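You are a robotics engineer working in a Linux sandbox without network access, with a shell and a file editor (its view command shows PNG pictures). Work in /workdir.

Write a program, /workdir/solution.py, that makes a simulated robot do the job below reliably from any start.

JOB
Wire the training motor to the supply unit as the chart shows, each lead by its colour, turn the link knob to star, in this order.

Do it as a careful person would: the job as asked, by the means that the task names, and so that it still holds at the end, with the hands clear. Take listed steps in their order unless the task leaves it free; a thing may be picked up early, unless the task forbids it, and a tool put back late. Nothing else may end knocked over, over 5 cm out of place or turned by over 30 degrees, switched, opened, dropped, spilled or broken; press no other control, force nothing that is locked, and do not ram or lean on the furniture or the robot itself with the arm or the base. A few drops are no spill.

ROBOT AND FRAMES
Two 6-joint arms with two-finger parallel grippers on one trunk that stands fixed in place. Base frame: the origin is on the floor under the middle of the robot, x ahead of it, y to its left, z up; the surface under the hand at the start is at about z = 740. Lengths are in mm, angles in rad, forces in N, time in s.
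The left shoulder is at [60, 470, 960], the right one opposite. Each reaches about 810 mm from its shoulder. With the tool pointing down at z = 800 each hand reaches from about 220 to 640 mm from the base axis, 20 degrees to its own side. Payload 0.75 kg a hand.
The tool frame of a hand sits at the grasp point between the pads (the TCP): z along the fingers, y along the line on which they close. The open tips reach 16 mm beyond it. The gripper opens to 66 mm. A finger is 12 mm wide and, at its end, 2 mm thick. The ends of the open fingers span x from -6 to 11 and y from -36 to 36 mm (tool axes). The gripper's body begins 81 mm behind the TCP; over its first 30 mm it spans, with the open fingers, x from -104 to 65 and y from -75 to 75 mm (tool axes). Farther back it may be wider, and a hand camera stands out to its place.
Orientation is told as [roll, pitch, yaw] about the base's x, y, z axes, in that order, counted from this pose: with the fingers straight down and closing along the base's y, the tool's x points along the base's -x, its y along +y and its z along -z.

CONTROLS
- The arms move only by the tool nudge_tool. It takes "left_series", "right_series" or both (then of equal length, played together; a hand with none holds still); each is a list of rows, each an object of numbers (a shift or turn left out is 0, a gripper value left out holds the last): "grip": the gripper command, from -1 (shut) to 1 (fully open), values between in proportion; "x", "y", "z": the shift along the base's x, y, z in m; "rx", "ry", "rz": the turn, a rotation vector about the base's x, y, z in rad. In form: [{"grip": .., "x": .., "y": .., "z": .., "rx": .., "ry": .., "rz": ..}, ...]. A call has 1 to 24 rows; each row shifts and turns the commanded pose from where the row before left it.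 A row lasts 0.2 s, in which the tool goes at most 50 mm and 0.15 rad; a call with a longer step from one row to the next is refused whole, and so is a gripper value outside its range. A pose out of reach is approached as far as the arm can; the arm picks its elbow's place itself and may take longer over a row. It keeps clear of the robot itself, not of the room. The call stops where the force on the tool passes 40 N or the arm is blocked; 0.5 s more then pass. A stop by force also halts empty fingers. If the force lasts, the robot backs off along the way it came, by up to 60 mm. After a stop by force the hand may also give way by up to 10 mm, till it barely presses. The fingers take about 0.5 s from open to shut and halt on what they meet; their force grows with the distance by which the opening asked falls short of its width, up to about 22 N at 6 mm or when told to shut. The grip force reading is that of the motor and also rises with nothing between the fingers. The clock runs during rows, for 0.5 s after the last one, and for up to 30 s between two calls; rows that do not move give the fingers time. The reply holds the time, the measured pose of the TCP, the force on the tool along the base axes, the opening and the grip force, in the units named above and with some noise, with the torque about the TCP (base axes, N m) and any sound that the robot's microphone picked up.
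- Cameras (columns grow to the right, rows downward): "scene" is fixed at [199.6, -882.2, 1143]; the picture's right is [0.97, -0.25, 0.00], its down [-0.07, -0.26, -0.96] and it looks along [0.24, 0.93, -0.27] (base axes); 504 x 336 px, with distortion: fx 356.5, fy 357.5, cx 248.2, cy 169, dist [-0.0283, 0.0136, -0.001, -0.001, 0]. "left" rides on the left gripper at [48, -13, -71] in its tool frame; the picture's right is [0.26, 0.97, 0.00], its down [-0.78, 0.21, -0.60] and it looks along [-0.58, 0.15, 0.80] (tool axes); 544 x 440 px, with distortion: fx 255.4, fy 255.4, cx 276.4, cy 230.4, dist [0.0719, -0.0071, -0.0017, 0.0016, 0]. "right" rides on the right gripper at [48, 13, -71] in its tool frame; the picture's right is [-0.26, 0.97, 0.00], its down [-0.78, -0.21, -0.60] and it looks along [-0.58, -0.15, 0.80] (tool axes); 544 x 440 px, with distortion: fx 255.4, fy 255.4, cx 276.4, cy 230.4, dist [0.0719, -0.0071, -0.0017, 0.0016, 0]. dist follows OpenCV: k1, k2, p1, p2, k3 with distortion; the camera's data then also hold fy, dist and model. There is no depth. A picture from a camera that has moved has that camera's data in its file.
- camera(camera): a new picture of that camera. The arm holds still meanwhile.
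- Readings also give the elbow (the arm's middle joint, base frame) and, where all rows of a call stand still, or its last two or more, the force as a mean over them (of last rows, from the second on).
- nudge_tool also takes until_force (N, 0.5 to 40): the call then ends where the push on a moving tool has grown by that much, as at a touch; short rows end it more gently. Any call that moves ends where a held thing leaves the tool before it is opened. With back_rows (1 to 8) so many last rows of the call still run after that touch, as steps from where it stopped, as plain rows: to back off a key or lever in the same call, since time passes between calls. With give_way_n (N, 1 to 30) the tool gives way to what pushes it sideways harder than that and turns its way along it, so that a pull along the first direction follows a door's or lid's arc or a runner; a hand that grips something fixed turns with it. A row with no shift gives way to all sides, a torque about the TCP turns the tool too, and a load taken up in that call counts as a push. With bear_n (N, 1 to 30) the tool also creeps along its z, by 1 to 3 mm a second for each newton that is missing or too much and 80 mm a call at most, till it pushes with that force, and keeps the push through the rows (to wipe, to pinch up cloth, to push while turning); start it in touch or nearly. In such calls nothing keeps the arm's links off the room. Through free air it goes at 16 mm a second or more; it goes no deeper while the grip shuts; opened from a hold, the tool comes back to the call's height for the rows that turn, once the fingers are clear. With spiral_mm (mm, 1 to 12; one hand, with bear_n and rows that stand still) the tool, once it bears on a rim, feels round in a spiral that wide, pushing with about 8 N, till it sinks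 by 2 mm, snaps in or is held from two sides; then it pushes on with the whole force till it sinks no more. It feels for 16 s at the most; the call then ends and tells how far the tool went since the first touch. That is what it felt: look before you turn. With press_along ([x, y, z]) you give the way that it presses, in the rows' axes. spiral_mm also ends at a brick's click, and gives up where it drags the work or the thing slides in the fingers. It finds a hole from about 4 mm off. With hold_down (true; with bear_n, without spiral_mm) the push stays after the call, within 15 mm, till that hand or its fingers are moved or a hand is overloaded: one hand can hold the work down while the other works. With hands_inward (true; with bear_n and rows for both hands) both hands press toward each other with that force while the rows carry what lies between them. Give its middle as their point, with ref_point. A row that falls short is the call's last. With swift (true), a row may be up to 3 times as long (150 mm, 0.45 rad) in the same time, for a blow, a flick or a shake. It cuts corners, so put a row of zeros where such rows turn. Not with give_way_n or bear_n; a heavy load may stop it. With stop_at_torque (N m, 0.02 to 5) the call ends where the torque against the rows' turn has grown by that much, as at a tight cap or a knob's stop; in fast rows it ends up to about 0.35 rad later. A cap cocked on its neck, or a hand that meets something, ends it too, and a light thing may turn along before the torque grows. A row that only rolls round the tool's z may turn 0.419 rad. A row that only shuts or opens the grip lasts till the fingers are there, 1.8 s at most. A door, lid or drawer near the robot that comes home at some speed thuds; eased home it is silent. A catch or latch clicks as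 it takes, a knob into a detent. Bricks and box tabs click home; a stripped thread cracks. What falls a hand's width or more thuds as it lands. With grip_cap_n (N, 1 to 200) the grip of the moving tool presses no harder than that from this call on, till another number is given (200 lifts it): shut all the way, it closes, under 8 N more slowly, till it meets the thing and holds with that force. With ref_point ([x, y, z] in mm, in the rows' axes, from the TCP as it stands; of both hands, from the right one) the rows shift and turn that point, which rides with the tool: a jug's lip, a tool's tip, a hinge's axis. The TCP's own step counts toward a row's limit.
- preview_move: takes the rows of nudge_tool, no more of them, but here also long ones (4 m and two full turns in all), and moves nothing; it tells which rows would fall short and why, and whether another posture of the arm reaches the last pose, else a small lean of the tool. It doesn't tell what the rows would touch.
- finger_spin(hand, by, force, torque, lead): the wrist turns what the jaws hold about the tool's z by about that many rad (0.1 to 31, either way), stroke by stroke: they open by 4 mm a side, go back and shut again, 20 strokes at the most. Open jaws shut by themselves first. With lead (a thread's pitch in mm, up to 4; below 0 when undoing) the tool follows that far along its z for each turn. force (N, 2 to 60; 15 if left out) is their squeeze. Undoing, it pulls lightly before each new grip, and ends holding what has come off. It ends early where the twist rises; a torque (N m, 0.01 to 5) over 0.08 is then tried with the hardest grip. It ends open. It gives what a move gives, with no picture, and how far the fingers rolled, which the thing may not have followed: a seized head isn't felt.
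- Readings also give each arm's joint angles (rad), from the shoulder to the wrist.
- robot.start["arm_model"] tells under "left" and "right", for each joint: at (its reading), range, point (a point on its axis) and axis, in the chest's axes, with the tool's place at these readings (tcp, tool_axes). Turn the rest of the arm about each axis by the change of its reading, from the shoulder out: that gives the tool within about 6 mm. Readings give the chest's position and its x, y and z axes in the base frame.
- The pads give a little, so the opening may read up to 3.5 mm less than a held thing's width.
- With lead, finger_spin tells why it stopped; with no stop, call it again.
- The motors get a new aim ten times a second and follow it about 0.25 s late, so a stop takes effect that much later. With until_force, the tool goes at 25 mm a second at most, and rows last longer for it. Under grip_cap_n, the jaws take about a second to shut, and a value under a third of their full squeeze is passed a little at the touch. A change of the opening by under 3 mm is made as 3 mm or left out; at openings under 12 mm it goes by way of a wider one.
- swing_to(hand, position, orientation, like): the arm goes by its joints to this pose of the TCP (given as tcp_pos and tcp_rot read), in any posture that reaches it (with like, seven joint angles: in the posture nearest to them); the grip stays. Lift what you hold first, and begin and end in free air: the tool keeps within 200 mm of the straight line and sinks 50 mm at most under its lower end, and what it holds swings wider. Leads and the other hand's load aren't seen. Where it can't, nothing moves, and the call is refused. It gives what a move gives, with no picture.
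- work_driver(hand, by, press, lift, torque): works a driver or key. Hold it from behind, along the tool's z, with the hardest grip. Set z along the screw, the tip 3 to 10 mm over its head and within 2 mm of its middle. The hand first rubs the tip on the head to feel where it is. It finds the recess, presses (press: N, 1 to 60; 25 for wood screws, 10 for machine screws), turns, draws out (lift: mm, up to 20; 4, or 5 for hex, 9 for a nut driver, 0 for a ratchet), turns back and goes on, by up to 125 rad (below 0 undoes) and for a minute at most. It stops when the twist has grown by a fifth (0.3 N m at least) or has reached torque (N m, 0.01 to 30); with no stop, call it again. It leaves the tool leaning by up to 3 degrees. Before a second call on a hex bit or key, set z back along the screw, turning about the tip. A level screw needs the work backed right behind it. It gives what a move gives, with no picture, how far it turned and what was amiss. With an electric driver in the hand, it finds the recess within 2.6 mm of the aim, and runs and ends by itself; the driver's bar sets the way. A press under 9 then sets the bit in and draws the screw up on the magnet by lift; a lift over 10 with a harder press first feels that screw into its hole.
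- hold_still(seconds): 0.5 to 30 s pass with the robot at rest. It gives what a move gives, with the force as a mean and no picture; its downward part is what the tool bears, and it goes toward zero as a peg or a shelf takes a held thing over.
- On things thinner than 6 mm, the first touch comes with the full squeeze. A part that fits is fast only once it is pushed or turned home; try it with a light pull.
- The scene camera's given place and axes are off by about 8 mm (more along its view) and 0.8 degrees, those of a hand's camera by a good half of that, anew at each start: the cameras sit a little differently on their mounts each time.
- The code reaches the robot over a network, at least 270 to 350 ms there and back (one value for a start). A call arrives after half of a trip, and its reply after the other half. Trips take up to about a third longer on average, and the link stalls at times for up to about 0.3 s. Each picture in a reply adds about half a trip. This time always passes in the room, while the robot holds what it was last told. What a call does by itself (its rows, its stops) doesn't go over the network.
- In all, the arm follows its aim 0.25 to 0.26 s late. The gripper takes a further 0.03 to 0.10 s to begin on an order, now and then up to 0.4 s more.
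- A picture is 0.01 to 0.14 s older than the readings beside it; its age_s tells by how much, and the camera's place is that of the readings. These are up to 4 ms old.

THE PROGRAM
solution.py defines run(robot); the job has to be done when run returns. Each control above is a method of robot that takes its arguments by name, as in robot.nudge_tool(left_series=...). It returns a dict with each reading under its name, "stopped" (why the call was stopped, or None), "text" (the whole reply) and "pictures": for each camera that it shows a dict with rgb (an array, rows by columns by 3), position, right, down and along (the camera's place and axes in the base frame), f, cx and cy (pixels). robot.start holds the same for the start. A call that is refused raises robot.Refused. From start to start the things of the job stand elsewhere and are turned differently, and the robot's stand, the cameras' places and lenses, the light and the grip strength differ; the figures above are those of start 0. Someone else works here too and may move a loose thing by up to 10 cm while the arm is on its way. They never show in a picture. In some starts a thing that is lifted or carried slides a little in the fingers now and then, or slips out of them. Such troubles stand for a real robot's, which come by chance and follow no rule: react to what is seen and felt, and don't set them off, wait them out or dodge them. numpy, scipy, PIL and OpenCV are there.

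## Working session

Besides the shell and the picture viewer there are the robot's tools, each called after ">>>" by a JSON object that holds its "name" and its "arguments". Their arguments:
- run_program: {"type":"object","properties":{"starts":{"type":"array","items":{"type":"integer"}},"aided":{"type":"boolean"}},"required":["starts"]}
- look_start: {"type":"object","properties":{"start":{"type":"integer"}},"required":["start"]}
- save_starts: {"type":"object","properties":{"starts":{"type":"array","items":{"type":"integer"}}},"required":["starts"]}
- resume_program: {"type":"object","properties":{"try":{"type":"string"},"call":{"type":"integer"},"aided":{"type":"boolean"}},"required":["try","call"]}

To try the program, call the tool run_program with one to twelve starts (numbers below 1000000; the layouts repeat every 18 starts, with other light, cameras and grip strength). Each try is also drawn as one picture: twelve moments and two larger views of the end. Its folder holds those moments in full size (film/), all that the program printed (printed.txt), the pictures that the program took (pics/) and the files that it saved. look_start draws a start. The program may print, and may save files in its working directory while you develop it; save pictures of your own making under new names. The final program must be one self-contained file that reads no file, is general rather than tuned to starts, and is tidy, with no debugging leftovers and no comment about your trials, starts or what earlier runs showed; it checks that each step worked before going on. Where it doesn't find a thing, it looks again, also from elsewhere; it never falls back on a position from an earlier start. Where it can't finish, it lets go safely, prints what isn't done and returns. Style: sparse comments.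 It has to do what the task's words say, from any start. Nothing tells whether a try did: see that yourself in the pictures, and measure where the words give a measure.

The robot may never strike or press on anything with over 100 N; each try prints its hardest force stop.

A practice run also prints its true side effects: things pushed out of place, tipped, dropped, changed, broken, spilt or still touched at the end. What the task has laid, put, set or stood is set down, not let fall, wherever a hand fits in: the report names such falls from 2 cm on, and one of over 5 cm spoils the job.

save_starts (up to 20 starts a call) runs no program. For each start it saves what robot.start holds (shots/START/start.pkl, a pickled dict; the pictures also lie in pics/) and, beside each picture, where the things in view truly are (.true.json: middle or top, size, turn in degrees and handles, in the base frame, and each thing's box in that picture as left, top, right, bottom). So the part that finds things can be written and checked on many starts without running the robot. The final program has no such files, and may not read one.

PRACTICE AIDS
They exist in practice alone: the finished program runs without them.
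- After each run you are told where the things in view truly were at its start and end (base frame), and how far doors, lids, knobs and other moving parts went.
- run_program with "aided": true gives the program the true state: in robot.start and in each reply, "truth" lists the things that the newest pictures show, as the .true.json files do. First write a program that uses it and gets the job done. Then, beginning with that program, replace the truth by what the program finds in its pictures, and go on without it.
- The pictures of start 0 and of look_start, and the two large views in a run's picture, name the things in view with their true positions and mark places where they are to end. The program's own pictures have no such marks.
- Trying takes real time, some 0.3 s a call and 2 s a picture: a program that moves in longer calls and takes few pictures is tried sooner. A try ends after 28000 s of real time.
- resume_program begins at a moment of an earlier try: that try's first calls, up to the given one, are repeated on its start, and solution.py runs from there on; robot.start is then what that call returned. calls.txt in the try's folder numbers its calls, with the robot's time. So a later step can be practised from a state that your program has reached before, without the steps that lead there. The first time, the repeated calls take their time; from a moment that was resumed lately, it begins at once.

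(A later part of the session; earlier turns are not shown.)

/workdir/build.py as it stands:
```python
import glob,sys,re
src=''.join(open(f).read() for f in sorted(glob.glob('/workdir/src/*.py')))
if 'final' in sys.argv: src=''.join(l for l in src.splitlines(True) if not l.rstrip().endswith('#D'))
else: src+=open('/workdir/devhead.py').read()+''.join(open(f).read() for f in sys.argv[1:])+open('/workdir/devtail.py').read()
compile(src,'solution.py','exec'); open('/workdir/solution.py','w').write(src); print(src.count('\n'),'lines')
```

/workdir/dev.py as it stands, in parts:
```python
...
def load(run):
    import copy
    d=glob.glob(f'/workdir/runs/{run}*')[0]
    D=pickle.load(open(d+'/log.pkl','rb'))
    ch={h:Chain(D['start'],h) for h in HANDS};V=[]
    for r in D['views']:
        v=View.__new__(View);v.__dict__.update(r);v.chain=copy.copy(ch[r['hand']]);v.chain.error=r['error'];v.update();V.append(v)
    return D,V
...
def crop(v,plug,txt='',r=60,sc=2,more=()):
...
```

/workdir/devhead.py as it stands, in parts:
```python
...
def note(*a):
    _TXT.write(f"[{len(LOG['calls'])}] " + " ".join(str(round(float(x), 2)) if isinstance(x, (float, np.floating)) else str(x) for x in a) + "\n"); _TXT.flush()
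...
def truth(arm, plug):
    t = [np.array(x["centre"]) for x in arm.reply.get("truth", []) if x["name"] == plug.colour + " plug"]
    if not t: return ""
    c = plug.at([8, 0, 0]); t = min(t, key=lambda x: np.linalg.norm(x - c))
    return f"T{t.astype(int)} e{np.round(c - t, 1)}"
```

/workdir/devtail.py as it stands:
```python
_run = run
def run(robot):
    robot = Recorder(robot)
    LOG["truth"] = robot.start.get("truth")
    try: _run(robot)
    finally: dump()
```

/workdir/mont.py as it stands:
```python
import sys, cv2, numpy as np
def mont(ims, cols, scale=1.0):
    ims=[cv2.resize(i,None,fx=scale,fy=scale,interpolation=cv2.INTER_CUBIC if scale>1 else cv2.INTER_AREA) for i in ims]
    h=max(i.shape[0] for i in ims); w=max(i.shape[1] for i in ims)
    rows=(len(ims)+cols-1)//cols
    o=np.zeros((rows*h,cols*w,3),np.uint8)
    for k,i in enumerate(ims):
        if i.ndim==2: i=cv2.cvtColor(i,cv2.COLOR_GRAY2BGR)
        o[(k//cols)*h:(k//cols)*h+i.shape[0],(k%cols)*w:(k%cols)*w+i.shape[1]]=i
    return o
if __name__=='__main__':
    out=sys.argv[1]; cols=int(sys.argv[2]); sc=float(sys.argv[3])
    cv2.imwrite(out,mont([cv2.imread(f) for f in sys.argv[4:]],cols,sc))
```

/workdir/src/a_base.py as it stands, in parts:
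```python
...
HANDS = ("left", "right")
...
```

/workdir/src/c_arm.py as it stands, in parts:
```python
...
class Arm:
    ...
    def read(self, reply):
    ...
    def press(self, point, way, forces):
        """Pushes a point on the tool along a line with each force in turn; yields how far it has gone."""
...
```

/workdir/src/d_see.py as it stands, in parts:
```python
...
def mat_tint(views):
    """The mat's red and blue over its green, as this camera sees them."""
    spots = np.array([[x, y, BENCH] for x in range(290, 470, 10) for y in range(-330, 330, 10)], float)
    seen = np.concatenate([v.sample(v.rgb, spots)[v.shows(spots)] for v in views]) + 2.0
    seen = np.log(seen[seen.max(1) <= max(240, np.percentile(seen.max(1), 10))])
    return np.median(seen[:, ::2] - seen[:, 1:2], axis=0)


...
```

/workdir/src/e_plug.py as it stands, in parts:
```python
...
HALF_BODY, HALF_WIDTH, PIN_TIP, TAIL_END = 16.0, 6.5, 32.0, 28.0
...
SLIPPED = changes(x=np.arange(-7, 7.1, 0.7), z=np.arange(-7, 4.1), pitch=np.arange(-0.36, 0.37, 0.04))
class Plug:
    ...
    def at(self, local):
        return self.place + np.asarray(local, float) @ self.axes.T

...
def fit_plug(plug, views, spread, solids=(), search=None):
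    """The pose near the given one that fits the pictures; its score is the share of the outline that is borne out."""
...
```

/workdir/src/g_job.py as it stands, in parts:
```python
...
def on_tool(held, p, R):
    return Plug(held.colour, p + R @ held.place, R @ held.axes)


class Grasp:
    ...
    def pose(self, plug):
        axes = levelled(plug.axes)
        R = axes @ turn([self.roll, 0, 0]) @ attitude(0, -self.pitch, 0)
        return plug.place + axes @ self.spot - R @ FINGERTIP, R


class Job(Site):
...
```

```bash
cd /workdir && cat > t25.py <<'EOF'
exec(open('dev.py').read())
for d in sorted(glob.glob('runs/*')):
    try: D=pickle.load(open(d+'/log.pkl','rb'))
    except Exception as e: continue
    if 'calls' not in D: 
        print(d,list(D)); continue
    print(d,len(D['calls']),[(i+1,c[2].get('heard')) for i,c in enumerate(D['calls']) if isinstance(c[2],dict) and c[2].get('heard')])
EOF
python t25.py; grep -il "heard" runs/*/*.txt; ls runs/013_start8; tail -5 runs/013_start8/calls.txt
```

```text
runs/003_start0 [('a', 'left', {'stopped': None, 'text': 'taken', 'taken': '', 'truth': [{'name': 'brown lead', 'centre': [382.0, -70.0, 743.0], 'corners': [[393.0, 152.0, 746.0], [394.0, -296.0, 746.0], [394.0, -296.0, 746.0], [393.0, 152.0, 746.0]], 'top_z': 746.0}, {'name': 'brown plug', 'centre': [404.0, 182.0, 746.0], 'size': [13.0, 13.0, 48.0], 'yaw': -11.0, 'tilt': 90, 'foot_top_z': [740.0, 753.0]}, {'name': 'brown plug', 'centre': [390.0, -327.0, 746.0], 'size': [13.0, 13.0, 48.0], 'yaw': 40.0, 'tilt': 90, 'foot_top_z': [740.0, 753.0]}, {'name': 'black lead', 'centre': [463.0, 18.0, 743.0], 'corners': [[465.0, 247.0, 746.0], [461.0, -213.0, 746.0], [461.0, -213.0, 746.0], [465.0, 247.0, 746.0]], 'top_z': 746.0}, {'name': 'black plug', 'centre': [465.0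, 279.0, 746.0], 'size': [13.0, 13.0, 48.0], 'yaw': 46.0, 'tilt': 90, 'foot_top_z': [740.0, 753.0]}, {'name': 'black plug', 'centre': [461.0, -245.0, 746.0], 'size': [13.0, 13.0, 48.0], 'yaw': 55.0, 'tilt': 90, 'foot_top_z': [740.0, 753.0]}, {'name': 'grey lead', 'centre': [294.0, -33.0, 743.0], 'corners': [[294.0, 198.0, 746.0], [294.0, -262.0, 746.0], [294.0, -262.0, 746.0], [294.0, 198.0, 746.0]], 'top_z': 746.0}, {'name': 'grey plug', 'centre': [294.0, 230.0, 746.0], 'size': [13.0, 13.0, 48.0], 'yaw': 50.0, 'tilt': 90, 'foot_top_z': [740.0, 753.0]}, {'name': 'grey plug', 'centre': [294.0, -294.0, 746.0], 'size': [13.0, 13.0, 48.0], 'yaw': 46.0, 'tilt': 90, 'foot_top_z': [740.0, 753.0]}, {'name': 'blue lead', 'centre': [422.0, 34.0, 743.0], 'corners': [[414.0, 264.0, 746.0], [432.0, -195.0, 746.0], [432.0, -195.0, 746.0], [414.0, 264.0, 746.0]], 'top_z': 746.0}, {'name': 'blue plug', 'centre': [414.0, 296.0, 746.0], 'size': [13.0, 13.0, 48.0], 'yaw': 80.0, 'tilt': 90, 'foot_top_z': [740.0, 753.0]}, {'name': 'blue plug', 'centre': [433.0, -227.0, 746.0], 'size': [13.0, 13.0, 48.0], 'yaw': 91.0, 'tilt': 90, 'foot_top_z': [740.0, 753.0]}, {'name': 'green lead', 'centre': [404.0, -78.0, 744.0], 'corners': [[359.0, -302.0, 746.0], [359.0, -302.0, 746.0], [438.0, 147.0, 746.0], [438.0, 147.0, 746.0]], 'top_z': 746.0}, {'name': 'green plug', 'centre': [441.0, 179.0, 746.0], 'size': [13.0, 13.0, 48.0], 'yaw': 155.0, 'tilt': 90, 'foot_top_z': [740.0, 753.0]}, {'name': 'green plug', 'centre': [354.0, -334.0, 746.0], 'size': [13.0, 13.0, 48.0], 'yaw': -29.0, 'tilt': 90, 'foot_top_z': [740.0, 753.0]}, {'name': 'link knob', 'centre': [582.0, -120.0, 830.0], 'handles': [[582.0, -120.0, 835.0]], 'moves': 'turns', 'axis': [0.0, 0.0, -1.0], 'pivot': [582.0, -120.0, 820.0], 'now': -45.0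, 'shut_open': [-45.0, 45.0]}], 'pictures': {'left': {'position': array([ 353.4,  106.8, 1016.9]), 'right': array([-0.25,  0.97,  0.01]), 'down': array([0.78, 0.2 , 0.59]), 'along': array([ 0.57,  0.16, -0.81]), 'f': 255.4, 'cx': 276.4, 'cy': 230.4, 'fy': 255.4, 'dist': array([ 0.07, -0.01, -0.  ,  0.  ,  0.  ]), 'model': 'radial', 'age_s': 0.115, 'rgb': array([[[224, 198, 159],
        [225, 198, 160],
        [226, 198, 160],
        ...,
        [216, 192, 157],
        [214, 191, 156],
        [216, 192, 157]],

       [[223, 197, 158],
        [223, 197, 158],
        [225, 197, 159],
        ...,
        [216, 192, 156],
        [216, 193, 157],
        [217, 193, 158]],

       [[222, 195, 157],
        [222, 195, 156],
        [224, 196, 158],
        ...,
        [215, 191, 155],
        [216, 192, 157],
        [216, 193, 157]],

       ...,

       [[ 49,  44,  39],
        [ 49,  44,  39],
        [ 49,  44,  39],
        ...,
        [ 32,  28,  25],
        [ 31,  28,  26],
        [ 32,  29,  26]],

       [[ 49,  44,  39],
        [ 50,  45,  39],
        [ 49,  45,  39],
        ...,
        [ 33,  29,  26],
        [ 32,  29,  26],
        [ 32,  29,  26]],

       [[ 50,  45,  40],
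        [ 50,  46,  40],
        [ 50,  45,  40],
        ...,
        [ 32,  28,  25],
        [ 32,  28,  25],
        [ 32,  28,  24]]], shape=(440, 544, 3), dtype=uint8)}}}), ('b', 'left', {'stopped': None, 'text': 'taken', 'taken': '', 'truth': [{'name': 'brown lead', 'centre': [382.0, -70.0, 743.0], 'corners': [[393.0, 152.0, 746.0], [394.0, -296.0, 746.0], [394.0, -296.0, 746.0], [393.0, 152.0, 746.0]], 'top_z': 746.0}, {'name': 'brown plug', 'centre': [404.0, 182.0, 746.0], 'size': [13.0, 13.0, 48.0], 'yaw': -11.0, 'tilt': 90, 'foot_top_z': [740.0, 753.0]}, {'name': 'brown plug', 'centre': [390.0, -327.0, 746.0], 'size': [13.0, 13.0, 48.0], 'yaw': 40.0, 'tilt': 90, 'foot_top_z': [740.0, 753.0]}, {'name': 'black lead', 'centre': [463.0, 18.0, 743.0], 'corners': [[465.0, 247.0, 746.0], [461.0, -213.0, 746.0], [461.0, -213.0, 746.0], [465.0, 247.0, 746.0]], 'top_z': 746.0}, {'name': 'black plug', 'centre': [465.0, 279.0, 746.0], 'size': [13.0, 13.0, 48.0], 'yaw': 46.0, 'tilt': 90, 'foot_top_z': [740.0, 753.0]}, {'name': 'black plug', 'centre': [461.0, -245.0, 746.0], 'size': [13.0, 13.0, 48.0], 'yaw': 55.0, 'tilt': 90, 'foot_top_z': [740.0, 753.0]}, {'name': 'grey lead', 'centre': [294.0, -33.0, 743.0], 'corners': [[294.0, 198.0, 746.0], [294.0, -262.0, 746.0], [294.0, -262.0, 746.0], [294.0, 198.0, 746.0]], 'top_z': 746.0}, {'name': 'grey plug', 'centre': [294.0, 230.0, 746.0], 'size': [13.0, 13.0, 48.0], 'yaw': 50.0, 'tilt': 90, 'foot_top_z': [740.0, 753.0]}, {'name': 'grey plug', 'centre': [294.0, -294.0, 746.0], 'size': [13.0, 13.0, 48.0], 'yaw': 46.0, 'tilt': 90, 'foot_top_z': [740.0, 753.0]}, {'name': 'blue lead', 'centre': [422.0, 34.0, 743.0], 'corners': [[414.0, 264.0, 746.0], [432.0, -195.0, 746.0], [432.0, -195.0, 746.0], [414.0, 264.0, 746.0]], 'top_z':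 746.0}, {'name': 'blue plug', 'centre': [414.0, 296.0, 746.0], 'size': [13.0, 13.0, 48.0], 'yaw': 80.0, 'tilt': 90, 'foot_top_z': [740.0, 753.0]}, {'name': 'blue plug', 'centre': [433.0, -227.0, 746.0], 'size': [13.0, 13.0, 48.0], 'yaw': 91.0, 'tilt': 90, 'foot_top_z': [740.0, 753.0]}, {'name': 'green lead', 'centre': [404.0, -78.0, 744.0], 'corners': [[359.0, -302.0, 746.0], [359.0, -302.0, 746.0], [438.0, 147.0, 746.0], [438.0, 147.0, 746.0]], 'top_z': 746.0}, {'name': 'green plug', 'centre': [441.0, 179.0, 746.0], 'size': [13.0, 13.0, 48.0], 'yaw': 155.0, 'tilt': 90, 'foot_top_z': [740.0, 753.0]}, {'name': 'green plug', 'centre': [354.0, -334.0, 746.0], 'size': [13.0, 13.0, 48.0], 'yaw': -29.0, 'tilt': 90, 'foot_top_z': [740.0, 753.0]}, {'name': 'link knob', 'centre': [582.0, -120.0, 830.0], 'handles': [[582.0, -120.0, 835.0]], 'moves': 'turns', 'axis': [0.0, 0.0, -1.0], 'pivot': [582.0, -120.0, 820.0], 'now': -45.0, 'shut_open': [-45.0, 45.0]}], 'pictures': {'left': {'position': array([423.8, 106. , 909.6]), 'right': array([-0.26,  0.97,  0.  ]), 'down': array([0.78, 0.21, 0.6 ]), 'along': array([ 0.58,  0.15, -0.8 ]), 'f': 255.4, 'cx': 276.4, 'cy': 230.4, 'fy': 255.4, 'dist': array([ 0.07, -0.01, -0.  ,  0.  ,  0.  ]), 'model': 'radial', 'age_s': 0.11, 'rgb': array([[[254, 242, 194],
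        [255, 243, 196],
        [254, 243, 196],
        ...,
        [236, 212, 174],
        [236, 212, 173],
        [238, 213, 175]],

       [[255, 243, 196],
        [254, 243, 196],
        [254, 242, 196],
        ...,
        [236, 212, 174],
        [236, 212, 173],
        [237, 214, 175]],

       [[254, 243, 197],
        [255, 243, 196],
        [254, 242, 196],
        ...,
        [237, 213, 174],
        [237, 212, 174],
        [237, 214, 174]],

       ...,

       [[ 54,  49,  46],
        [ 54,  49,  46],
        [ 54,  49,  46],
        ...,
        [ 35,  31,  28],
        [ 36,  32,  29],
        [ 34,  31,  28]],

       [[ 54,  49,  45],
        [ 55,  49,  45],
        [ 54,  49,  45],
        ...,
        [ 35,  31,  28],
        [ 35,  31,  28],
        [ 35,  31,  29]],

       [[ 52,  48,  44],
        [ 54,  49,  46],
        [ 56,  50,  47],
        ...,
        [ 34,  30,  28],
        [ 34,  30,  28],
        [ 34,  30,  27]]], shape=(440, 544, 3), dtype=uint8)}}}), ('c', 'left', {'stopped': None, 'text': 'taken', 'taken': '', 'truth': [{'name': 'brown lead', 'centre': [382.0, -70.0, 743.0], 'corners': [[393.0, 152.0, 746.0], [394.0, -296.0, 746.0], [394.0, -296.0, 746.0], [393.0, 152.0, 746.0]], 'top_z': 746.0}, {'name': 'brown plug', 'centre': [404.0, 182.0, 746.0], 'size': [13.0, 13.0, 48.0], 'yaw': -11.0, 'tilt': 90, 'foot_top_z': [740.0, 753.0]}, {'name': 'brown plug', 'centre': [390.0, -327.0, 746.0], 'size': [13.0, 13.0, 48.0], 'yaw': 40.0, 'tilt': 90, 'foot_top_z': [740.0, 753.0]}, {'name': 'black lead', 'centre': [463.0, 18.0, 743.0], 'corners': [[465.0, 247.0, 746.0], [461.0, -213.0, 746.0], [461.0, -213.0, 746.0], [465.0, 247.0, 746.0]], 'top_z': 746.0}, {'name': 'black plug', 'centre': [465.0, 279.0, 746.0], 'size': [13.0,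 13.0, 48.0], 'yaw': 46.0, 'tilt': 90, 'foot_top_z': [740.0, 753.0]}, {'name': 'black plug', 'centre': [461.0, -245.0, 746.0], 'size': [13.0, 13.0, 48.0], 'yaw': 55.0, 'tilt': 90, 'foot_top_z': [740.0, 753.0]}, {'name': 'grey lead', 'centre': [294.0, -33.0, 743.0], 'corners': [[294.0, 198.0, 746.0], [294.0, -262.0, 746.0], [294.0, -262.0, 746.0], [294.0, 198.0, 746.0]], 'top_z': 746.0}, {'name': 'grey plug', 'centre': [294.0, 230.0, 746.0], 'size': [13.0, 13.0, 48.0], 'yaw': 50.0, 'tilt': 90, 'foot_top_z': [740.0, 753.0]}, {'name': 'grey plug', 'centre': [294.0, -294.0, 746.0], 'size': [13.0, 13.0, 48.0], 'yaw': 46.0, 'tilt': 90, 'foot_top_z': [740.0, 753.0]}, {'name': 'blue lead', 'centre': [422.0, 34.0, 743.0], 'corners': [[414.0, 264.0, 746.0], [432.0, -195.0, 746.0], [432.0, -195.0, 746.0], [414.0, 264.0, 746.0]], 'top_z': 746.0}, {'name': 'blue plug', 'centre': [414.0, 296.0, 746.0], 'size': [13.0, 13.0, 48.0], 'yaw': 80.0, 'tilt': 90, 'foot_top_z': [740.0, 753.0]}, {'name': 'blue plug', 'centre': [433.0, -227.0, 746.0], 'size': [13.0, 13.0, 48.0], 'yaw': 91.0, 'tilt': 90, 'foot_top_z': [740.0, 753.0]}, {'name': 'green lead', 'centre': [404.0, -78.0, 744.0], 'corners': [[359.0, -302.0, 746.0], [359.0, -302.0, 746.0], [438.0, 147.0, 746.0], [438.0, 147.0, 746.0]], 'top_z': 746.0}, {'name': 'green plug', 'centre': [441.0, 179.0, 746.0], 'size': [13.0, 13.0, 48.0], 'yaw': 155.0, 'tilt': 90, 'foot_top_z': [740.0, 753.0]}, {'name': 'green plug', 'centre': [354.0, -334.0, 746.0], 'size': [13.0, 13.0, 48.0], 'yaw': -29.0, 'tilt': 90, 'foot_top_z': [740.0, 753.0]}, {'name': 'link knob', 'centre': [582.0, -120.0, 830.0], 'handles': [[582.0, -120.0, 835.0]], 'moves': 'turns', 'axis': [0.0, 0.0, -1.0], 'pivot': [582.0, -120.0, 820.0], 'now': -45.0, 'shut_open': [-45.0, 45.0]}],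 'pictures': {'left': {'position': array([433.9, 106.1, 869.2]), 'right': array([-0.26,  0.97,  0.  ]), 'down': array([0.78, 0.2 , 0.6 ]), 'along': array([ 0.58,  0.16, -0.8 ]), 'f': 255.4, 'cx': 276.4, 'cy': 230.4, 'fy': 255.4, 'dist': array([ 0.07, -0.01, -0.  ,  0.  ,  0.  ]), 'model': 'radial', 'age_s': 0.091, 'rgb': array([[[253, 224, 181],
        [252, 225, 181],
        [251, 224, 180],
        ...,
        [120,  71,  44],
        [116,  67,  39],
        [113,  64,  35]],

       [[253, 224, 181],
        [252, 224, 181],
        [252, 224, 180],
        ...,
        [122,  73,  46],
        [119,  69,  41],
        [116,  66,  38]],

       [[252, 224, 181],
        [252, 224, 181],
        [253, 225, 182],
        ...,
        [126,  76,  51],
        [122,  73,  45],
        [117,  68,  39]],

       ...,

       [[ 47,  44,  41],
        [ 47,  43,  40],
        [ 47,  43,  40],
        ...,
        [ 31,  28,  24],
        [ 31,  28,  25],
        [ 31,  28,  25]],

       [[ 48,  44,  42],
        [ 47,  43,  40],
        [ 47,  42,  40],
        ...,
        [ 31,  29,  25],
        [ 31,  29,  25],
        [ 32,  28,  25]],

       [[ 49,  44,  42],
        [ 48,  43,  41],
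        [ 48,  43,  41],
        ...,
        [ 30,  27,  24],
        [ 31,  28,  24],
        [ 31,  28,  24]]], shape=(440, 544, 3), dtype=uint8)}}}), ('d', 'left', {'stopped': None, 'text': 'taken', 'taken': '', 'truth': [{'name': 'brown lead', 'centre': [382.0, -70.0, 743.0], 'corners': [[393.0, 152.0, 746.0], [394.0, -296.0, 746.0], [394.0, -296.0, 746.0], [393.0, 152.0, 746.0]], 'top_z': 746.0}, {'name': 'brown plug', 'centre': [404.0, 182.0, 746.0], 'size': [13.0, 13.0, 48.0], 'yaw': -11.0, 'tilt': 90, 'foot_top_z': [740.0, 753.0]}, {'name': 'brown plug', 'centre': [390.0, -327.0, 746.0], 'size': [13.0, 13.0, 48.0], 'yaw': 40.0, 'tilt': 90, 'foot_top_z': [740.0, 753.0]}, {'name': 'black lead', 'centre': [463.0, 18.0, 743.0], 'corners': [[465.0, 247.0, 746.0], [461.0, -213.0, 746.0], [461.0, -213.0, 746.0], [465.0, 247.0, 746.0]], 'top_z': 746.0}, {'name': 'black plug', 'centre': [465.0, 279.0, 746.0], 'size': [13.0, 13.0, 48.0], 'yaw': 46.0, 'tilt': 90, 'foot_top_z': [740.0, 753.0]}, {'name': 'black plug', 'centre': [461.0, -245.0, 746.0], 'size': [13.0, 13.0, 48.0], 'yaw': 55.0, 'tilt': 90, 'foot_top_z': [740.0, 753.0]}, {'name': 'grey lead', 'centre': [294.0, -33.0, 743.0], 'corners': [[294.0, 198.0, 746.0], [294.0, -262.0, 746.0], [294.0, -262.0, 746.0], [294.0, 198.0, 746.0]], 'top_z': 746.0}, {'name': 'grey plug', 'centre': [294.0, 230.0, 746.0], 'size': [13.0, 13.0, 48.0], 'yaw': 50.0, 'tilt': 90, 'foot_top_z': [740.0, 753.0]}, {'name': 'grey plug', 'centre': [294.0, -294.0, 746.0], 'size': [13.0, 13.0, 48.0], 'yaw': 46.0, 'tilt': 90, 'foot_top_z': [740.0, 753.0]}, {'name': 'blue lead', 'centre': [422.0, 34.0, 743.0], 'corners': [[414.0, 264.0, 746.0], [432.0, -195.0, 746.0], [432.0, -195.0, 746.0], [414.0, 264.0, 746.0]], 'top_z': 746.0}, {'name': 'blue plug',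 'centre': [414.0, 296.0, 746.0], 'size': [13.0, 13.0, 48.0], 'yaw': 80.0, 'tilt': 90, 'foot_top_z': [740.0, 753.0]}, {'name': 'blue plug', 'centre': [433.0, -227.0, 746.0], 'size': [13.0, 13.0, 48.0], 'yaw': 91.0, 'tilt': 90, 'foot_top_z': [740.0, 753.0]}, {'name': 'green lead', 'centre': [404.0, -78.0, 744.0], 'corners': [[359.0, -302.0, 746.0], [359.0, -302.0, 746.0], [438.0, 147.0, 746.0], [438.0, 147.0, 746.0]], 'top_z': 746.0}, {'name': 'green plug', 'centre': [441.0, 179.0, 746.0], 'size': [13.0, 13.0, 48.0], 'yaw': 155.0, 'tilt': 90, 'foot_top_z': [740.0, 753.0]}, {'name': 'green plug', 'centre': [354.0, -334.0, 746.0], 'size': [13.0, 13.0, 48.0], 'yaw': -29.0, 'tilt': 90, 'foot_top_z': [740.0, 753.0]}, {'name': 'link knob', 'centre': [582.0, -120.0, 830.0], 'handles': [[582.0, -120.0, 835.0]], 'moves': 'turns', 'axis': [0.0, 0.0, -1.0], 'pivot': [582.0, -120.0, 820.0], 'now': -45.0, 'shut_open': [-45.0, 45.0]}], 'pictures': {'left': {'position': array([413.5, 182.4, 971. ]), 'right': array([-0.96, -0.27,  0.  ]), 'down': array([-0.21,  0.77,  0.6 ]), 'along': array([-0.16,  0.57, -0.8 ]), 'f': 255.4, 'cx': 276.4, 'cy': 230.4, 'fy': 255.4, 'dist': array([ 0.07, -0.01, -0.  ,  0.  ,  0.  ]), 'model': 'radial', 'age_s': 0.092, 'rgb': array([[[237, 219, 215],
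        [234, 218, 212],
        [234, 218, 212],
        ...,
        [165, 159, 157],
        [ 93,  89,  86],
        [ 30,  25,  23]],

       [[237, 220, 215],
        [235, 218, 213],
        [234, 217, 211],
< truncated lines 156-193 >
...0, 746.0], [432.0, -195.0, 746.0], [432.0, -195.0, 746.0], [414.0, 264.0, 746.0]], 'top_z': 746.0}, {'name': 'blue plug', 'centre': [414.0, 296.0, 746.0], 'size': [13.0, 13.0, 48.0], 'yaw': 80.0, 'tilt': 90, 'foot_top_z': [740.0, 753.0]}, {'name': 'blue plug', 'centre': [433.0, -227.0, 746.0], 'size': [13.0, 13.0, 48.0], 'yaw': 91.0, 'tilt': 90, 'foot_top_z': [740.0, 753.0]}, {'name': 'green lead', 'centre': [404.0, -78.0, 744.0], 'corners': [[359.0, -302.0, 746.0], [359.0, -302.0, 746.0], [438.0, 147.0, 746.0], [438.0, 147.0, 746.0]], 'top_z': 746.0}, {'name': 'green plug', 'centre': [441.0, 179.0, 746.0], 'size': [13.0, 13.0, 48.0], 'yaw': 155.0, 'tilt': 90, 'foot_top_z': [740.0, 753.0]}, {'name': 'green plug', 'centre': [354.0, -334.0, 746.0], 'size': [13.0, 13.0, 48.0], 'yaw': -29.0, 'tilt': 90, 'foot_top_z': [740.0, 753.0]}, {'name': 'link knob', 'centre': [582.0, -120.0, 830.0], 'handles': [[582.0, -120.0, 835.0]], 'moves': 'turns', 'axis': [0.0, 0.0, -1.0], 'pivot': [582.0, -120.0, 820.0], 'now': -45.0, 'shut_open': [-45.0, 45.0]}], 'pictures': {'left': {'position': array([404.7, 132.5, 869.7]), 'right': array([-1.  ,  0.01, -0.  ]), 'down': array([0.01, 0.81, 0.59]), 'along': array([ 0.01,  0.59, -0.81]), 'f': 255.4, 'cx': 276.4, 'cy': 230.4, 'fy': 255.4, 'dist': array([ 0.07, -0.01, -0.  ,  0.  ,  0.  ]), 'model': 'radial', 'age_s': 0.099, 'rgb': array([[[255, 226, 184],
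        [254, 225, 182],
        [254, 224, 182],
        ...,
        [230, 205, 166],
        [231, 206, 167],
        [232, 207, 167]],

       [[254, 225, 183],
        [254, 225, 183],
        [255, 225, 183],
        ...,
        [231, 207, 167],
        [231, 206, 167],
        [230, 206, 167]],

       [[254, 226, 184],
        [255, 226, 184],
        [255, 226, 184],
        ...,
        [232, 207, 167],
        [231, 206, 167],
        [231, 206, 167]],

       ...,

       [[ 37,  35,  31],
        [ 38,  35,  31],
        [ 40,  36,  32],
        ...,
        [ 37,  33,  28],
        [ 38,  33,  28],
        [ 38,  33,  29]],

       [[ 40,  37,  33],
        [ 40,  37,  33],
        [ 40,  37,  33],
        ...,
        [ 38,  33,  29],
        [ 37,  33,  29],
        [ 38,  34,  29]],

       [[ 40,  37,  33],
        [ 39,  36,  31],
        [ 39,  36,  32],
        ...,
        [ 38,  33,  29],
        [ 37,  33,  29],
        [ 37,  33,  29]]], shape=(440, 544, 3), dtype=uint8)}}}), ('f', 'right', {'stopped': None, 'text': 'taken', 'taken': '', 'truth': [{'name': 'brown lead', 'centre': [382.0, -70.0, 743.0], 'corners': [[393.0, 152.0, 746.0], [394.0, -296.0, 746.0], [394.0, -296.0, 746.0], [393.0, 152.0, 746.0]], 'top_z': 746.0}, {'name': 'brown plug', 'centre': [404.0, 182.0, 746.0], 'size': [13.0, 13.0, 48.0], 'yaw': -11.0, 'tilt': 90, 'foot_top_z': [740.0, 753.0]}, {'name': 'brown plug', 'centre': [390.0, -327.0, 746.0], 'size': [13.0, 13.0, 48.0], 'yaw': 40.0, 'tilt': 90, 'foot_top_z': [740.0, 753.0]}, {'name': 'black lead', 'centre': [463.0, 18.0, 743.0], 'corners': [[465.0, 247.0, 746.0], [461.0, -213.0, 746.0], [461.0, -213.0, 746.0], [465.0, 247.0, 746.0]], 'top_z': 746.0}, {'name': 'black plug', 'centre': [465.0, 279.0, 746.0], 'size': [13.0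, 13.0, 48.0], 'yaw': 46.0, 'tilt': 90, 'foot_top_z': [740.0, 753.0]}, {'name': 'black plug', 'centre': [461.0, -245.0, 746.0], 'size': [13.0, 13.0, 48.0], 'yaw': 55.0, 'tilt': 90, 'foot_top_z': [740.0, 753.0]}, {'name': 'grey lead', 'centre': [294.0, -33.0, 743.0], 'corners': [[294.0, 198.0, 746.0], [294.0, -262.0, 746.0], [294.0, -262.0, 746.0], [294.0, 198.0, 746.0]], 'top_z': 746.0}, {'name': 'grey plug', 'centre': [294.0, 230.0, 746.0], 'size': [13.0, 13.0, 48.0], 'yaw': 50.0, 'tilt': 90, 'foot_top_z': [740.0, 753.0]}, {'name': 'grey plug', 'centre': [294.0, -294.0, 746.0], 'size': [13.0, 13.0, 48.0], 'yaw': 46.0, 'tilt': 90, 'foot_top_z': [740.0, 753.0]}, {'name': 'blue lead', 'centre': [422.0, 34.0, 743.0], 'corners': [[414.0, 264.0, 746.0], [432.0, -195.0, 746.0], [432.0, -195.0, 746.0], [414.0, 264.0, 746.0]], 'top_z': 746.0}, {'name': 'blue plug', 'centre': [414.0, 296.0, 746.0], 'size': [13.0, 13.0, 48.0], 'yaw': 80.0, 'tilt': 90, 'foot_top_z': [740.0, 753.0]}, {'name': 'blue plug', 'centre': [433.0, -227.0, 746.0], 'size': [13.0, 13.0, 48.0], 'yaw': 91.0, 'tilt': 90, 'foot_top_z': [740.0, 753.0]}, {'name': 'green lead', 'centre': [404.0, -78.0, 744.0], 'corners': [[359.0, -302.0, 746.0], [359.0, -302.0, 746.0], [438.0, 147.0, 746.0], [438.0, 147.0, 746.0]], 'top_z': 746.0}, {'name': 'green plug', 'centre': [441.0, 179.0, 746.0], 'size': [13.0, 13.0, 48.0], 'yaw': 155.0, 'tilt': 90, 'foot_top_z': [740.0, 753.0]}, {'name': 'green plug', 'centre': [354.0, -334.0, 746.0], 'size': [13.0, 13.0, 48.0], 'yaw': -29.0, 'tilt': 90, 'foot_top_z': [740.0, 753.0]}, {'name': 'link knob', 'centre': [582.0, -120.0, 830.0], 'handles': [[582.0, -120.0, 835.0]], 'moves': 'turns', 'axis': [0.0, 0.0, -1.0], 'pivot': [582.0, -120.0, 820.0], 'now': -45.0, 'shut_open': [-45.0, 45.0]}],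 'pictures': {'right': {'position': array([ 354.9, -107. , 1020.6]), 'right': array([ 0.26,  0.97, -0.  ]), 'down': array([ 0.78, -0.21,  0.59]), 'along': array([ 0.57, -0.15, -0.8 ]), 'f': 255.4, 'cx': 276.4, 'cy': 230.4, 'fy': 255.4, 'dist': array([ 0.07, -0.01, -0.  ,  0.  ,  0.  ]), 'model': 'radial', 'age_s': 0.107, 'rgb': array([[[168, 145, 114],
        [165, 142, 112],
        [165, 144, 114],
        ...,
        [235, 207, 163],
        [234, 206, 163],
        [234, 207, 164]],

       [[168, 146, 116],
        [165, 142, 113],
        [164, 142, 112],
        ...,
        [234, 205, 163],
        [232, 204, 161],
        [233, 206, 163]],

       [[170, 147, 117],
        [166, 144, 114],
        [166, 144, 115],
        ...,
        [232, 203, 161],
        [235, 206, 163],
        [234, 207, 164]],

       ...,

       [[144, 134, 125],
        [141, 132, 122],
        [142, 134, 123],
        ...,
        [ 27,  24,  22],
        [ 27,  24,  23],
        [ 29,  26,  24]],

       [[144, 134, 125],
        [142, 133, 123],
        [141, 134, 123],
        ...,
        [ 27,  24,  20],
        [ 28,  24,  22],
        [ 28,  24,  22]],

       [[146, 137, 126],
        [143, 135, 125],
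        [143, 136, 124],
        ...,
        [ 32,  30,  25],
        [ 27,  24,  21],
        [ 29,  25,  23]]], shape=(440, 544, 3), dtype=uint8)}}}), ('g', 'right', {'stopped': None, 'text': 'taken', 'taken': '', 'truth': [{'name': 'brown lead', 'centre': [382.0, -70.0, 743.0], 'corners': [[393.0, 152.0, 746.0], [394.0, -296.0, 746.0], [394.0, -296.0, 746.0], [393.0, 152.0, 746.0]], 'top_z': 746.0}, {'name': 'brown plug', 'centre': [404.0, 182.0, 746.0], 'size': [13.0, 13.0, 48.0], 'yaw': -11.0, 'tilt': 90, 'foot_top_z': [740.0, 753.0]}, {'name': 'brown plug', 'centre': [390.0, -327.0, 746.0], 'size': [13.0, 13.0, 48.0], 'yaw': 40.0, 'tilt': 90, 'foot_top_z': [740.0, 753.0]}, {'name': 'black lead', 'centre': [463.0, 18.0, 743.0], 'corners': [[465.0, 247.0, 746.0], [461.0, -213.0, 746.0], [461.0, -213.0, 746.0], [465.0, 247.0, 746.0]], 'top_z': 746.0}, {'name': 'black plug', 'centre': [465.0, 279.0, 746.0], 'size': [13.0, 13.0, 48.0], 'yaw': 46.0, 'tilt': 90, 'foot_top_z': [740.0, 753.0]}, {'name': 'black plug', 'centre': [461.0, -245.0, 746.0], 'size': [13.0, 13.0, 48.0], 'yaw': 55.0, 'tilt': 90, 'foot_top_z': [740.0, 753.0]}, {'name': 'grey lead', 'centre': [294.0, -33.0, 743.0], 'corners': [[294.0, 198.0, 746.0], [294.0, -262.0, 746.0], [294.0, -262.0, 746.0], [294.0, 198.0, 746.0]], 'top_z': 746.0}, {'name': 'grey plug', 'centre': [294.0, 230.0, 746.0], 'size': [13.0, 13.0, 48.0], 'yaw': 50.0, 'tilt': 90, 'foot_top_z': [740.0, 753.0]}, {'name': 'grey plug', 'centre': [294.0, -294.0, 746.0], 'size': [13.0, 13.0, 48.0], 'yaw': 46.0, 'tilt': 90, 'foot_top_z': [740.0, 753.0]}, {'name': 'blue lead', 'centre': [422.0, 34.0, 743.0], 'corners': [[414.0, 264.0, 746.0], [432.0, -195.0, 746.0], [432.0, -195.0, 746.0], [414.0, 264.0, 746.0]], 'top_z': 746.0}, {'name': 'blue plug',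 'centre': [414.0, 296.0, 746.0], 'size': [13.0, 13.0, 48.0], 'yaw': 80.0, 'tilt': 90, 'foot_top_z': [740.0, 753.0]}, {'name': 'blue plug', 'centre': [433.0, -227.0, 746.0], 'size': [13.0, 13.0, 48.0], 'yaw': 91.0, 'tilt': 90, 'foot_top_z': [740.0, 753.0]}, {'name': 'green lead', 'centre': [404.0, -78.0, 744.0], 'corners': [[359.0, -302.0, 746.0], [359.0, -302.0, 746.0], [438.0, 147.0, 746.0], [438.0, 147.0, 746.0]], 'top_z': 746.0}, {'name': 'green plug', 'centre': [441.0, 179.0, 746.0], 'size': [13.0, 13.0, 48.0], 'yaw': 155.0, 'tilt': 90, 'foot_top_z': [740.0, 753.0]}, {'name': 'green plug', 'centre': [354.0, -334.0, 746.0], 'size': [13.0, 13.0, 48.0], 'yaw': -29.0, 'tilt': 90, 'foot_top_z': [740.0, 753.0]}, {'name': 'link knob', 'centre': [582.0, -120.0, 830.0], 'handles': [[582.0, -120.0, 835.0]], 'moves': 'turns', 'axis': [0.0, 0.0, -1.0], 'pivot': [582.0, -120.0, 820.0], 'now': -45.0, 'shut_open': [-45.0, 45.0]}], 'pictures': {'right': {'position': array([ 434.5, -106.5,  869.9]), 'right': array([0.26, 0.97, 0.  ]), 'down': array([ 0.78, -0.21,  0.6 ]), 'along': array([ 0.58, -0.15, -0.8 ]), 'f': 255.4, 'cx': 276.4, 'cy': 230.4, 'fy': 255.4, 'dist': array([ 0.07, -0.01, -0.  ,  0.  ,  0.  ]), 'model': 'radial', 'age_s': 0.116, 'rgb': array([[[133,  87,  56],
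        [122,  74,  44],
        [108,  60,  29],
        ...,
        [245, 216, 169],
        [247, 217, 172],
        [247, 220, 173]],

       [[113,  64,  32],
        [117,  67,  35],
        [120,  68,  35],
        ...,
        [246, 217, 170],
        [246, 218, 170],
        [248, 221, 173]],

       [[127,  73,  42],
        [127,  73,  40],
        [130,  75,  41],
        ...,
        [245, 216, 169],
        [246, 218, 171],
        [246, 218, 171]],

       ...,

       [[102, 123, 143],
        [101, 124, 145],
        [ 99, 123, 143],
        ...,
        [ 26,  22,  19],
        [ 27,  24,  19],
        [ 25,  22,  19]],

       [[107, 127, 147],
        [105, 127, 147],
        [ 99, 123, 142],
        ...,
        [ 29,  26,  23],
        [ 25,  23,  19],
        [ 25,  22,  17]],

       [[107, 128, 148],
        [103, 125, 145],
        [101, 123, 142],
        ...,
        [ 32,  31,  27],
        [ 23,  20,  16],
        [ 24,  21,  16]]], shape=(440, 544, 3), dtype=uint8)}}}), ('h', 'right', {'stopped': None, 'text': 'taken', 'taken': '', 'truth': [{'name': 'brown lead', 'centre': [382.0, -70.0, 743.0], 'corners': [[393.0, 152.0, 746.0], [394.0, -296.0, 746.0], [394.0, -296.0, 746.0], [393.0, 152.0, 746.0]], 'top_z': 746.0}, {'name': 'brown plug', 'centre': [404.0, 182.0, 746.0], 'size': [13.0, 13.0, 48.0], 'yaw': -11.0, 'tilt': 90, 'foot_top_z': [740.0, 753.0]}, {'name': 'brown plug', 'centre': [390.0, -327.0, 746.0], 'size': [13.0, 13.0, 48.0], 'yaw': 40.0, 'tilt': 90, 'foot_top_z': [740.0, 753.0]}, {'name': 'black lead', 'centre': [463.0, 18.0, 743.0], 'corners': [[465.0, 247.0, 746.0], [461.0, -213.0, 746.0], [461.0, -213.0, 746.0], [465.0, 247.0, 746.0]], 'top_z': 746.0}, {'name': 'black plug', 'centre': [465.0, 279.0, 746.0], 'size': [13.0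, 13.0, 48.0], 'yaw': 46.0, 'tilt': 90, 'foot_top_z': [740.0, 753.0]}, {'name': 'black plug', 'centre': [461.0, -245.0, 746.0], 'size': [13.0, 13.0, 48.0], 'yaw': 55.0, 'tilt': 90, 'foot_top_z': [740.0, 753.0]}, {'name': 'grey lead', 'centre': [294.0, -33.0, 743.0], 'corners': [[294.0, 198.0, 746.0], [294.0, -262.0, 746.0], [294.0, -262.0, 746.0], [294.0, 198.0, 746.0]], 'top_z': 746.0}, {'name': 'grey plug', 'centre': [294.0, 230.0, 746.0], 'size': [13.0, 13.0, 48.0], 'yaw': 50.0, 'tilt': 90, 'foot_top_z': [740.0, 753.0]}, {'name': 'grey plug', 'centre': [294.0, -294.0, 746.0], 'size': [13.0, 13.0, 48.0], 'yaw': 46.0, 'tilt': 90, 'foot_top_z': [740.0, 753.0]}, {'name': 'blue lead', 'centre': [422.0, 34.0, 743.0], 'corners': [[414.0, 264.0, 746.0], [432.0, -195.0, 746.0], [432.0, -195.0, 746.0], [414.0, 264.0, 746.0]], 'top_z': 746.0}, {'name': 'blue plug', 'centre': [414.0, 296.0, 746.0], 'size': [13.0, 13.0, 48.0], 'yaw': 80.0, 'tilt': 90, 'foot_top_z': [740.0, 753.0]}, {'name': 'blue plug', 'centre': [433.0, -227.0, 746.0], 'size': [13.0, 13.0, 48.0], 'yaw': 91.0, 'tilt': 90, 'foot_top_z': [740.0, 753.0]}, {'name': 'green lead', 'centre': [404.0, -78.0, 744.0], 'corners': [[359.0, -302.0, 746.0], [359.0, -302.0, 746.0], [438.0, 147.0, 746.0], [438.0, 147.0, 746.0]], 'top_z': 746.0}, {'name': 'green plug', 'centre': [441.0, 179.0, 746.0], 'size': [13.0, 13.0, 48.0], 'yaw': 155.0, 'tilt': 90, 'foot_top_z': [740.0, 753.0]}, {'name': 'green plug', 'centre': [354.0, -334.0, 746.0], 'size': [13.0, 13.0, 48.0], 'yaw': -29.0, 'tilt': 90, 'foot_top_z': [740.0, 753.0]}, {'name': 'link knob', 'centre': [582.0, -120.0, 830.0], 'handles': [[582.0, -120.0, 835.0]], 'moves': 'turns', 'axis': [0.0, 0.0, -1.0], 'pivot': [582.0, -120.0, 820.0], 'now': -45.0, 'shut_open': [-45.0, 45.0]}],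 'pictures': {'right': {'position': array([ 493. , -107.8,  966.2]), 'right': array([0.26, 0.97, 0.02]), 'down': array([ 0.76, -0.22,  0.61]), 'along': array([ 0.59, -0.14, -0.79]), 'f': 255.4, 'cx': 276.4, 'cy': 230.4, 'fy': 255.4, 'dist': array([ 0.07, -0.01, -0.  ,  0.  ,  0.  ]), 'model': 'radial', 'age_s': 0.091, 'rgb': array([[[214, 187, 149],
        [212, 185, 146],
        [212, 186, 146],
        ...,
        [231, 202, 159],
        [230, 201, 159],
        [229, 202, 159]],

       [[211, 185, 144],
        [211, 185, 143],
        [211, 184, 144],
        ...,
        [230, 200, 159],
        [227, 199, 158],
        [226, 198, 156]],

       [[211, 185, 144],
        [212, 185, 144],
        [212, 185, 143],
        ...,
        [230, 201, 160],
        [227, 198, 158],
        [225, 198, 156]],

       ...,

       [[162, 154, 144],
        [165, 156, 147],
        [164, 154, 146],
        ...,
        [ 32,  28,  25],
        [ 30,  28,  24],
        [ 31,  29,  26]],

       [[164, 156, 147],
        [166, 158, 147],
        [166, 156, 148],
        ...,
        [ 33,  31,  26],
        [ 30,  29,  25],
        [ 30,  28,  25]],

       [[164, 156, 145],
        [165, 158, 147],
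        [166, 159, 149],
        ...,
        [ 36,  33,  29],
        [ 30,  27,  24],
        [ 29,  25,  23]]], shape=(440, 544, 3), dtype=uint8)}}})]
runs/004_start0 ['log', 'moves', 'start']
runs/004_start11 ['log', 'moves', 'start']
runs/005_start0 ['log', 'moves', 'start']
runs/006_start0 39 []
runs/007_start0 9 []
runs/008_start0 21 []
runs/009_start0 25 []
runs/010_start0 84 []
runs/010_start1 82 []
runs/010_start2 84 []
runs/010_start3 84 []
runs/010_start4 84 []
runs/010_start5 82 []
runs/010_start6 82 []
runs/010_start7 84 []
runs/010_start8 84 []
runs/011_start2 0 []
runs/011_start8 0 []
runs/012_start8 62 []
runs/013_start8 166 [(154, 'snap')]
calls.txt
film
film.png
log.pkl
log.txt
pics
printed.txt
solution.py
162 296.5 s nudge_tool
163 296.9 s camera
164 298.6 s nudge_tool
165 303.3 s nudge_tool
166 304.7 s nudge_tool
```

```bash
cd /workdir && cat > exp_a.py <<'EOF'

def setup(robot, run):
    D = pickle.load(open(f"/workdir/runs/{run}/log.pkl", "rb"))
    now = robot.start; robot.start = D["start"]
    job = Job(robot)
    for a in job.arms:
        a.chain.error = D["err"][a.hand]; a.read(now)
    return D, job

def run(robot):
    D, job = setup(robot, "013_start8")
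    arm = job.arms[0]
    held = Plug("green", *D["views"][31]["held"]); tip = held.at([PIN_TIP, 0, 0])
    socket, way = np.array([532.43, 2.81, 790.46]), np.array([1.0, 0, 0])
    for gone in arm.press(tip, way, np.arange(8, 40, 2)):
        note("  push", arm.pose[0] + arm.pose[1] @ tip - socket, arm.force, arm.reply["left_moment"], arm.reply.get("heard"), arm.reply["stopped"], truth(arm, on_tool(held, *arm.pose)))
        if arm.reply.get("heard"): break
    note("  eased", arm.pose[0] + arm.pose[1] @ tip - socket, arm.force, truth(arm, on_tool(held, *arm.pose)))
EOF
python build.py exp_a.py
```

```text
1437 lines
```

>>> {"name": "resume_program", "arguments": {"try": "013_start8", "call": 90, "aided": true}}

```text
start 8: the program ran to its end; ended at 200 s after 10 calls; force stops 1, the hardest at 40 N; side effects: mw green lead a is still touched; picture: runs/014_start8/film.png
truly, at the start (base frame, mm): brown lead middle [393.0, -46.0, 743.0]; brown plug middle [391.0, 216.0, 746.0], turned 128.0 degrees; brown plug middle [394.0, -308.0, 746.0], turned 130.0 degrees; black lead middle [486.0, -18.0, 743.0]; black plug middle [498.0, 244.0, 746.0], turned 45.0 degrees; black plug middle [473.0, -280.0, 746.0], turned 53.0 degrees; grey lead middle [332.0, -123.0, 743.0]; grey plug middle [313.0, 138.0, 746.0], turned 54.0 degrees; grey plug middle [351.0, -384.0, 746.0], turned 50.0 degrees; blue lead middle [433.0, -9.0, 743.0]; blue plug middle [437.0, 253.0, 746.0], turned 86.0 degrees; blue plug middle [429.0, -271.0, 746.0], turned 62.0 degrees; green lead middle [446.0, -153.0, 743.0]; green plug middle [447.0, 108.0, 746.0], turned 128.0 degrees; green plug middle [418.0, -413.0, 746.0], turned 95.0 degrees; link knob middle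 [582.0, -170.0, 830.0], turned to -45.0 degrees (shut -45.0, open 45.0)
truly, at the end (base frame, mm): brown lead middle [393.0, -46.0, 743.0]; brown plug middle [391.0, 216.0, 746.0], turned 128.0 degrees; brown plug middle [394.0, -308.0, 746.0], turned 130.0 degrees; black lead middle [486.0, -18.0, 743.0]; black plug middle [498.0, 244.0, 746.0], turned 59.0 degrees; black plug middle [473.0, -280.0, 746.0], turned 71.0 degrees; grey lead middle [332.0, -123.0, 743.0]; grey plug middle [313.0, 138.0, 746.0], turned 54.0 degrees; grey plug middle [351.0, -384.0, 746.0], turned 50.0 degrees; blue lead middle [434.0, -9.0, 743.0]; blue plug middle [437.0, 253.0, 746.0], turned 91.0 degrees; blue plug middle [429.0, -271.0, 746.0], turned 110.0 degrees; green lead middle [429.0, -162.0, 754.0]; green plug middle [522.0, 0.0, 789.0], turned -98.0 degrees; green plug middle [418.0, -413.0, 746.0], turned 164.0 degrees; link knob middle [582.0, -170.0, 830.0], turned to -45.0 degrees (shut -45.0, open 45.0)
truly, parts that move: link knob turns from -45 (shut) to 45 (open) degrees: -45 at the start, -45 to -45 on the way, -45 at the end
```

```bash
cd /workdir && d=$(ls -d runs/* | tail -1); echo $d; cut -c1-200 $d/log.txt
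```

```text
runs/014_start8
[1]   push [13.08 -0.38  0.06] [-7.3 -0.6 -1.1] [0.05, 0.18, 0.02] None None T[518   0 789] e[3.5 2.8 1.4]
[2]   push [13.26 -0.41  0.11] [-5.9 -3.7 -1. ] [-0.01, 0.43, -0.1] None None T[518   0 789] e[3.7 2.7 1.5]
[3]   push [13.24 -0.44  0.25] [-19.    7.8  -2.9] [-0.26, 0.12, -0.03] None None T[518   0 789] e[3.7 2.7 1.6]
[4]   push [13.3  -0.51  0.28] [-17.8   3.9  -1.5] [-0.2, 0.12, 0.03] None None T[518   0 789] e[3.7 2.7 1.6]
[5]   push [13.4  -0.52  0.21] [-11.   -5.1  -1.9] [-0.01, 0.51, -0.01] None None T[518   0 789] e[3.8 2.7 1.5]
[6]   push [13.48 -0.56  0.29] [-17.2   0.6  -1.5] [-0.02, 0.58, 0.05] None None T[518   0 789] e[3.9 2.7 1.6]
[7]   push [13.46 -0.5   0.34] [-31.5  12.9  -3.8] [-0.46, 0.19, 0.02] None None T[518   0 789] e[3.9 2.7 1.7]
[8]   push [14.59 -0.49  0.38] [-12.5  -8.1  -0.3] [0.1, 0.07, 0.28] None None T[519   0 789] e[4.  2.7 1.6]
[9]   push [17.35 -0.23  0.96] [-26.1   3.6  -6.1] [-0.41, 0.24, 0.03] snap None T[522   0 789] e[3.8 3.  2. ]
[10]   eased [17.14  0.09  0.59] [ 7.3 -7.8  2. ] T[522   0 789] e[3.6 3.2 1.6]
```

```bash
cd /workdir && cat > t26.py <<'EOF'
exec(open('dev.py').read())
D,V=load('013')
for v in V: v.chain.tint=np.zeros(2)
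t={h:mat_tint([v for v in V[:22] if v.hand==h]) for h in HANDS}
for v in V: v.chain.tint=t[v.hand]
ims=[]
for i,c in ((30,'green'),(31,'green'),(36,'blue'),(37,'blue'),(42,'grey'),(43,'grey')):
    v=V[i]; held=Plug(c,*v.held); p0=on_tool(held,v.tcp,v.tool)
    p=fit_plug(p0,[v],[3,.4,2,.02,.12,.02],search=SLIPPED)
    ims.append(crop(v,p,str(i),r=65,sc=4,more=[(p0,(0,255,255))]))
cv2.imwrite('v/a.png',mont(ims,3,1))
EOF
python t26.py
```

```text
(no output)
```

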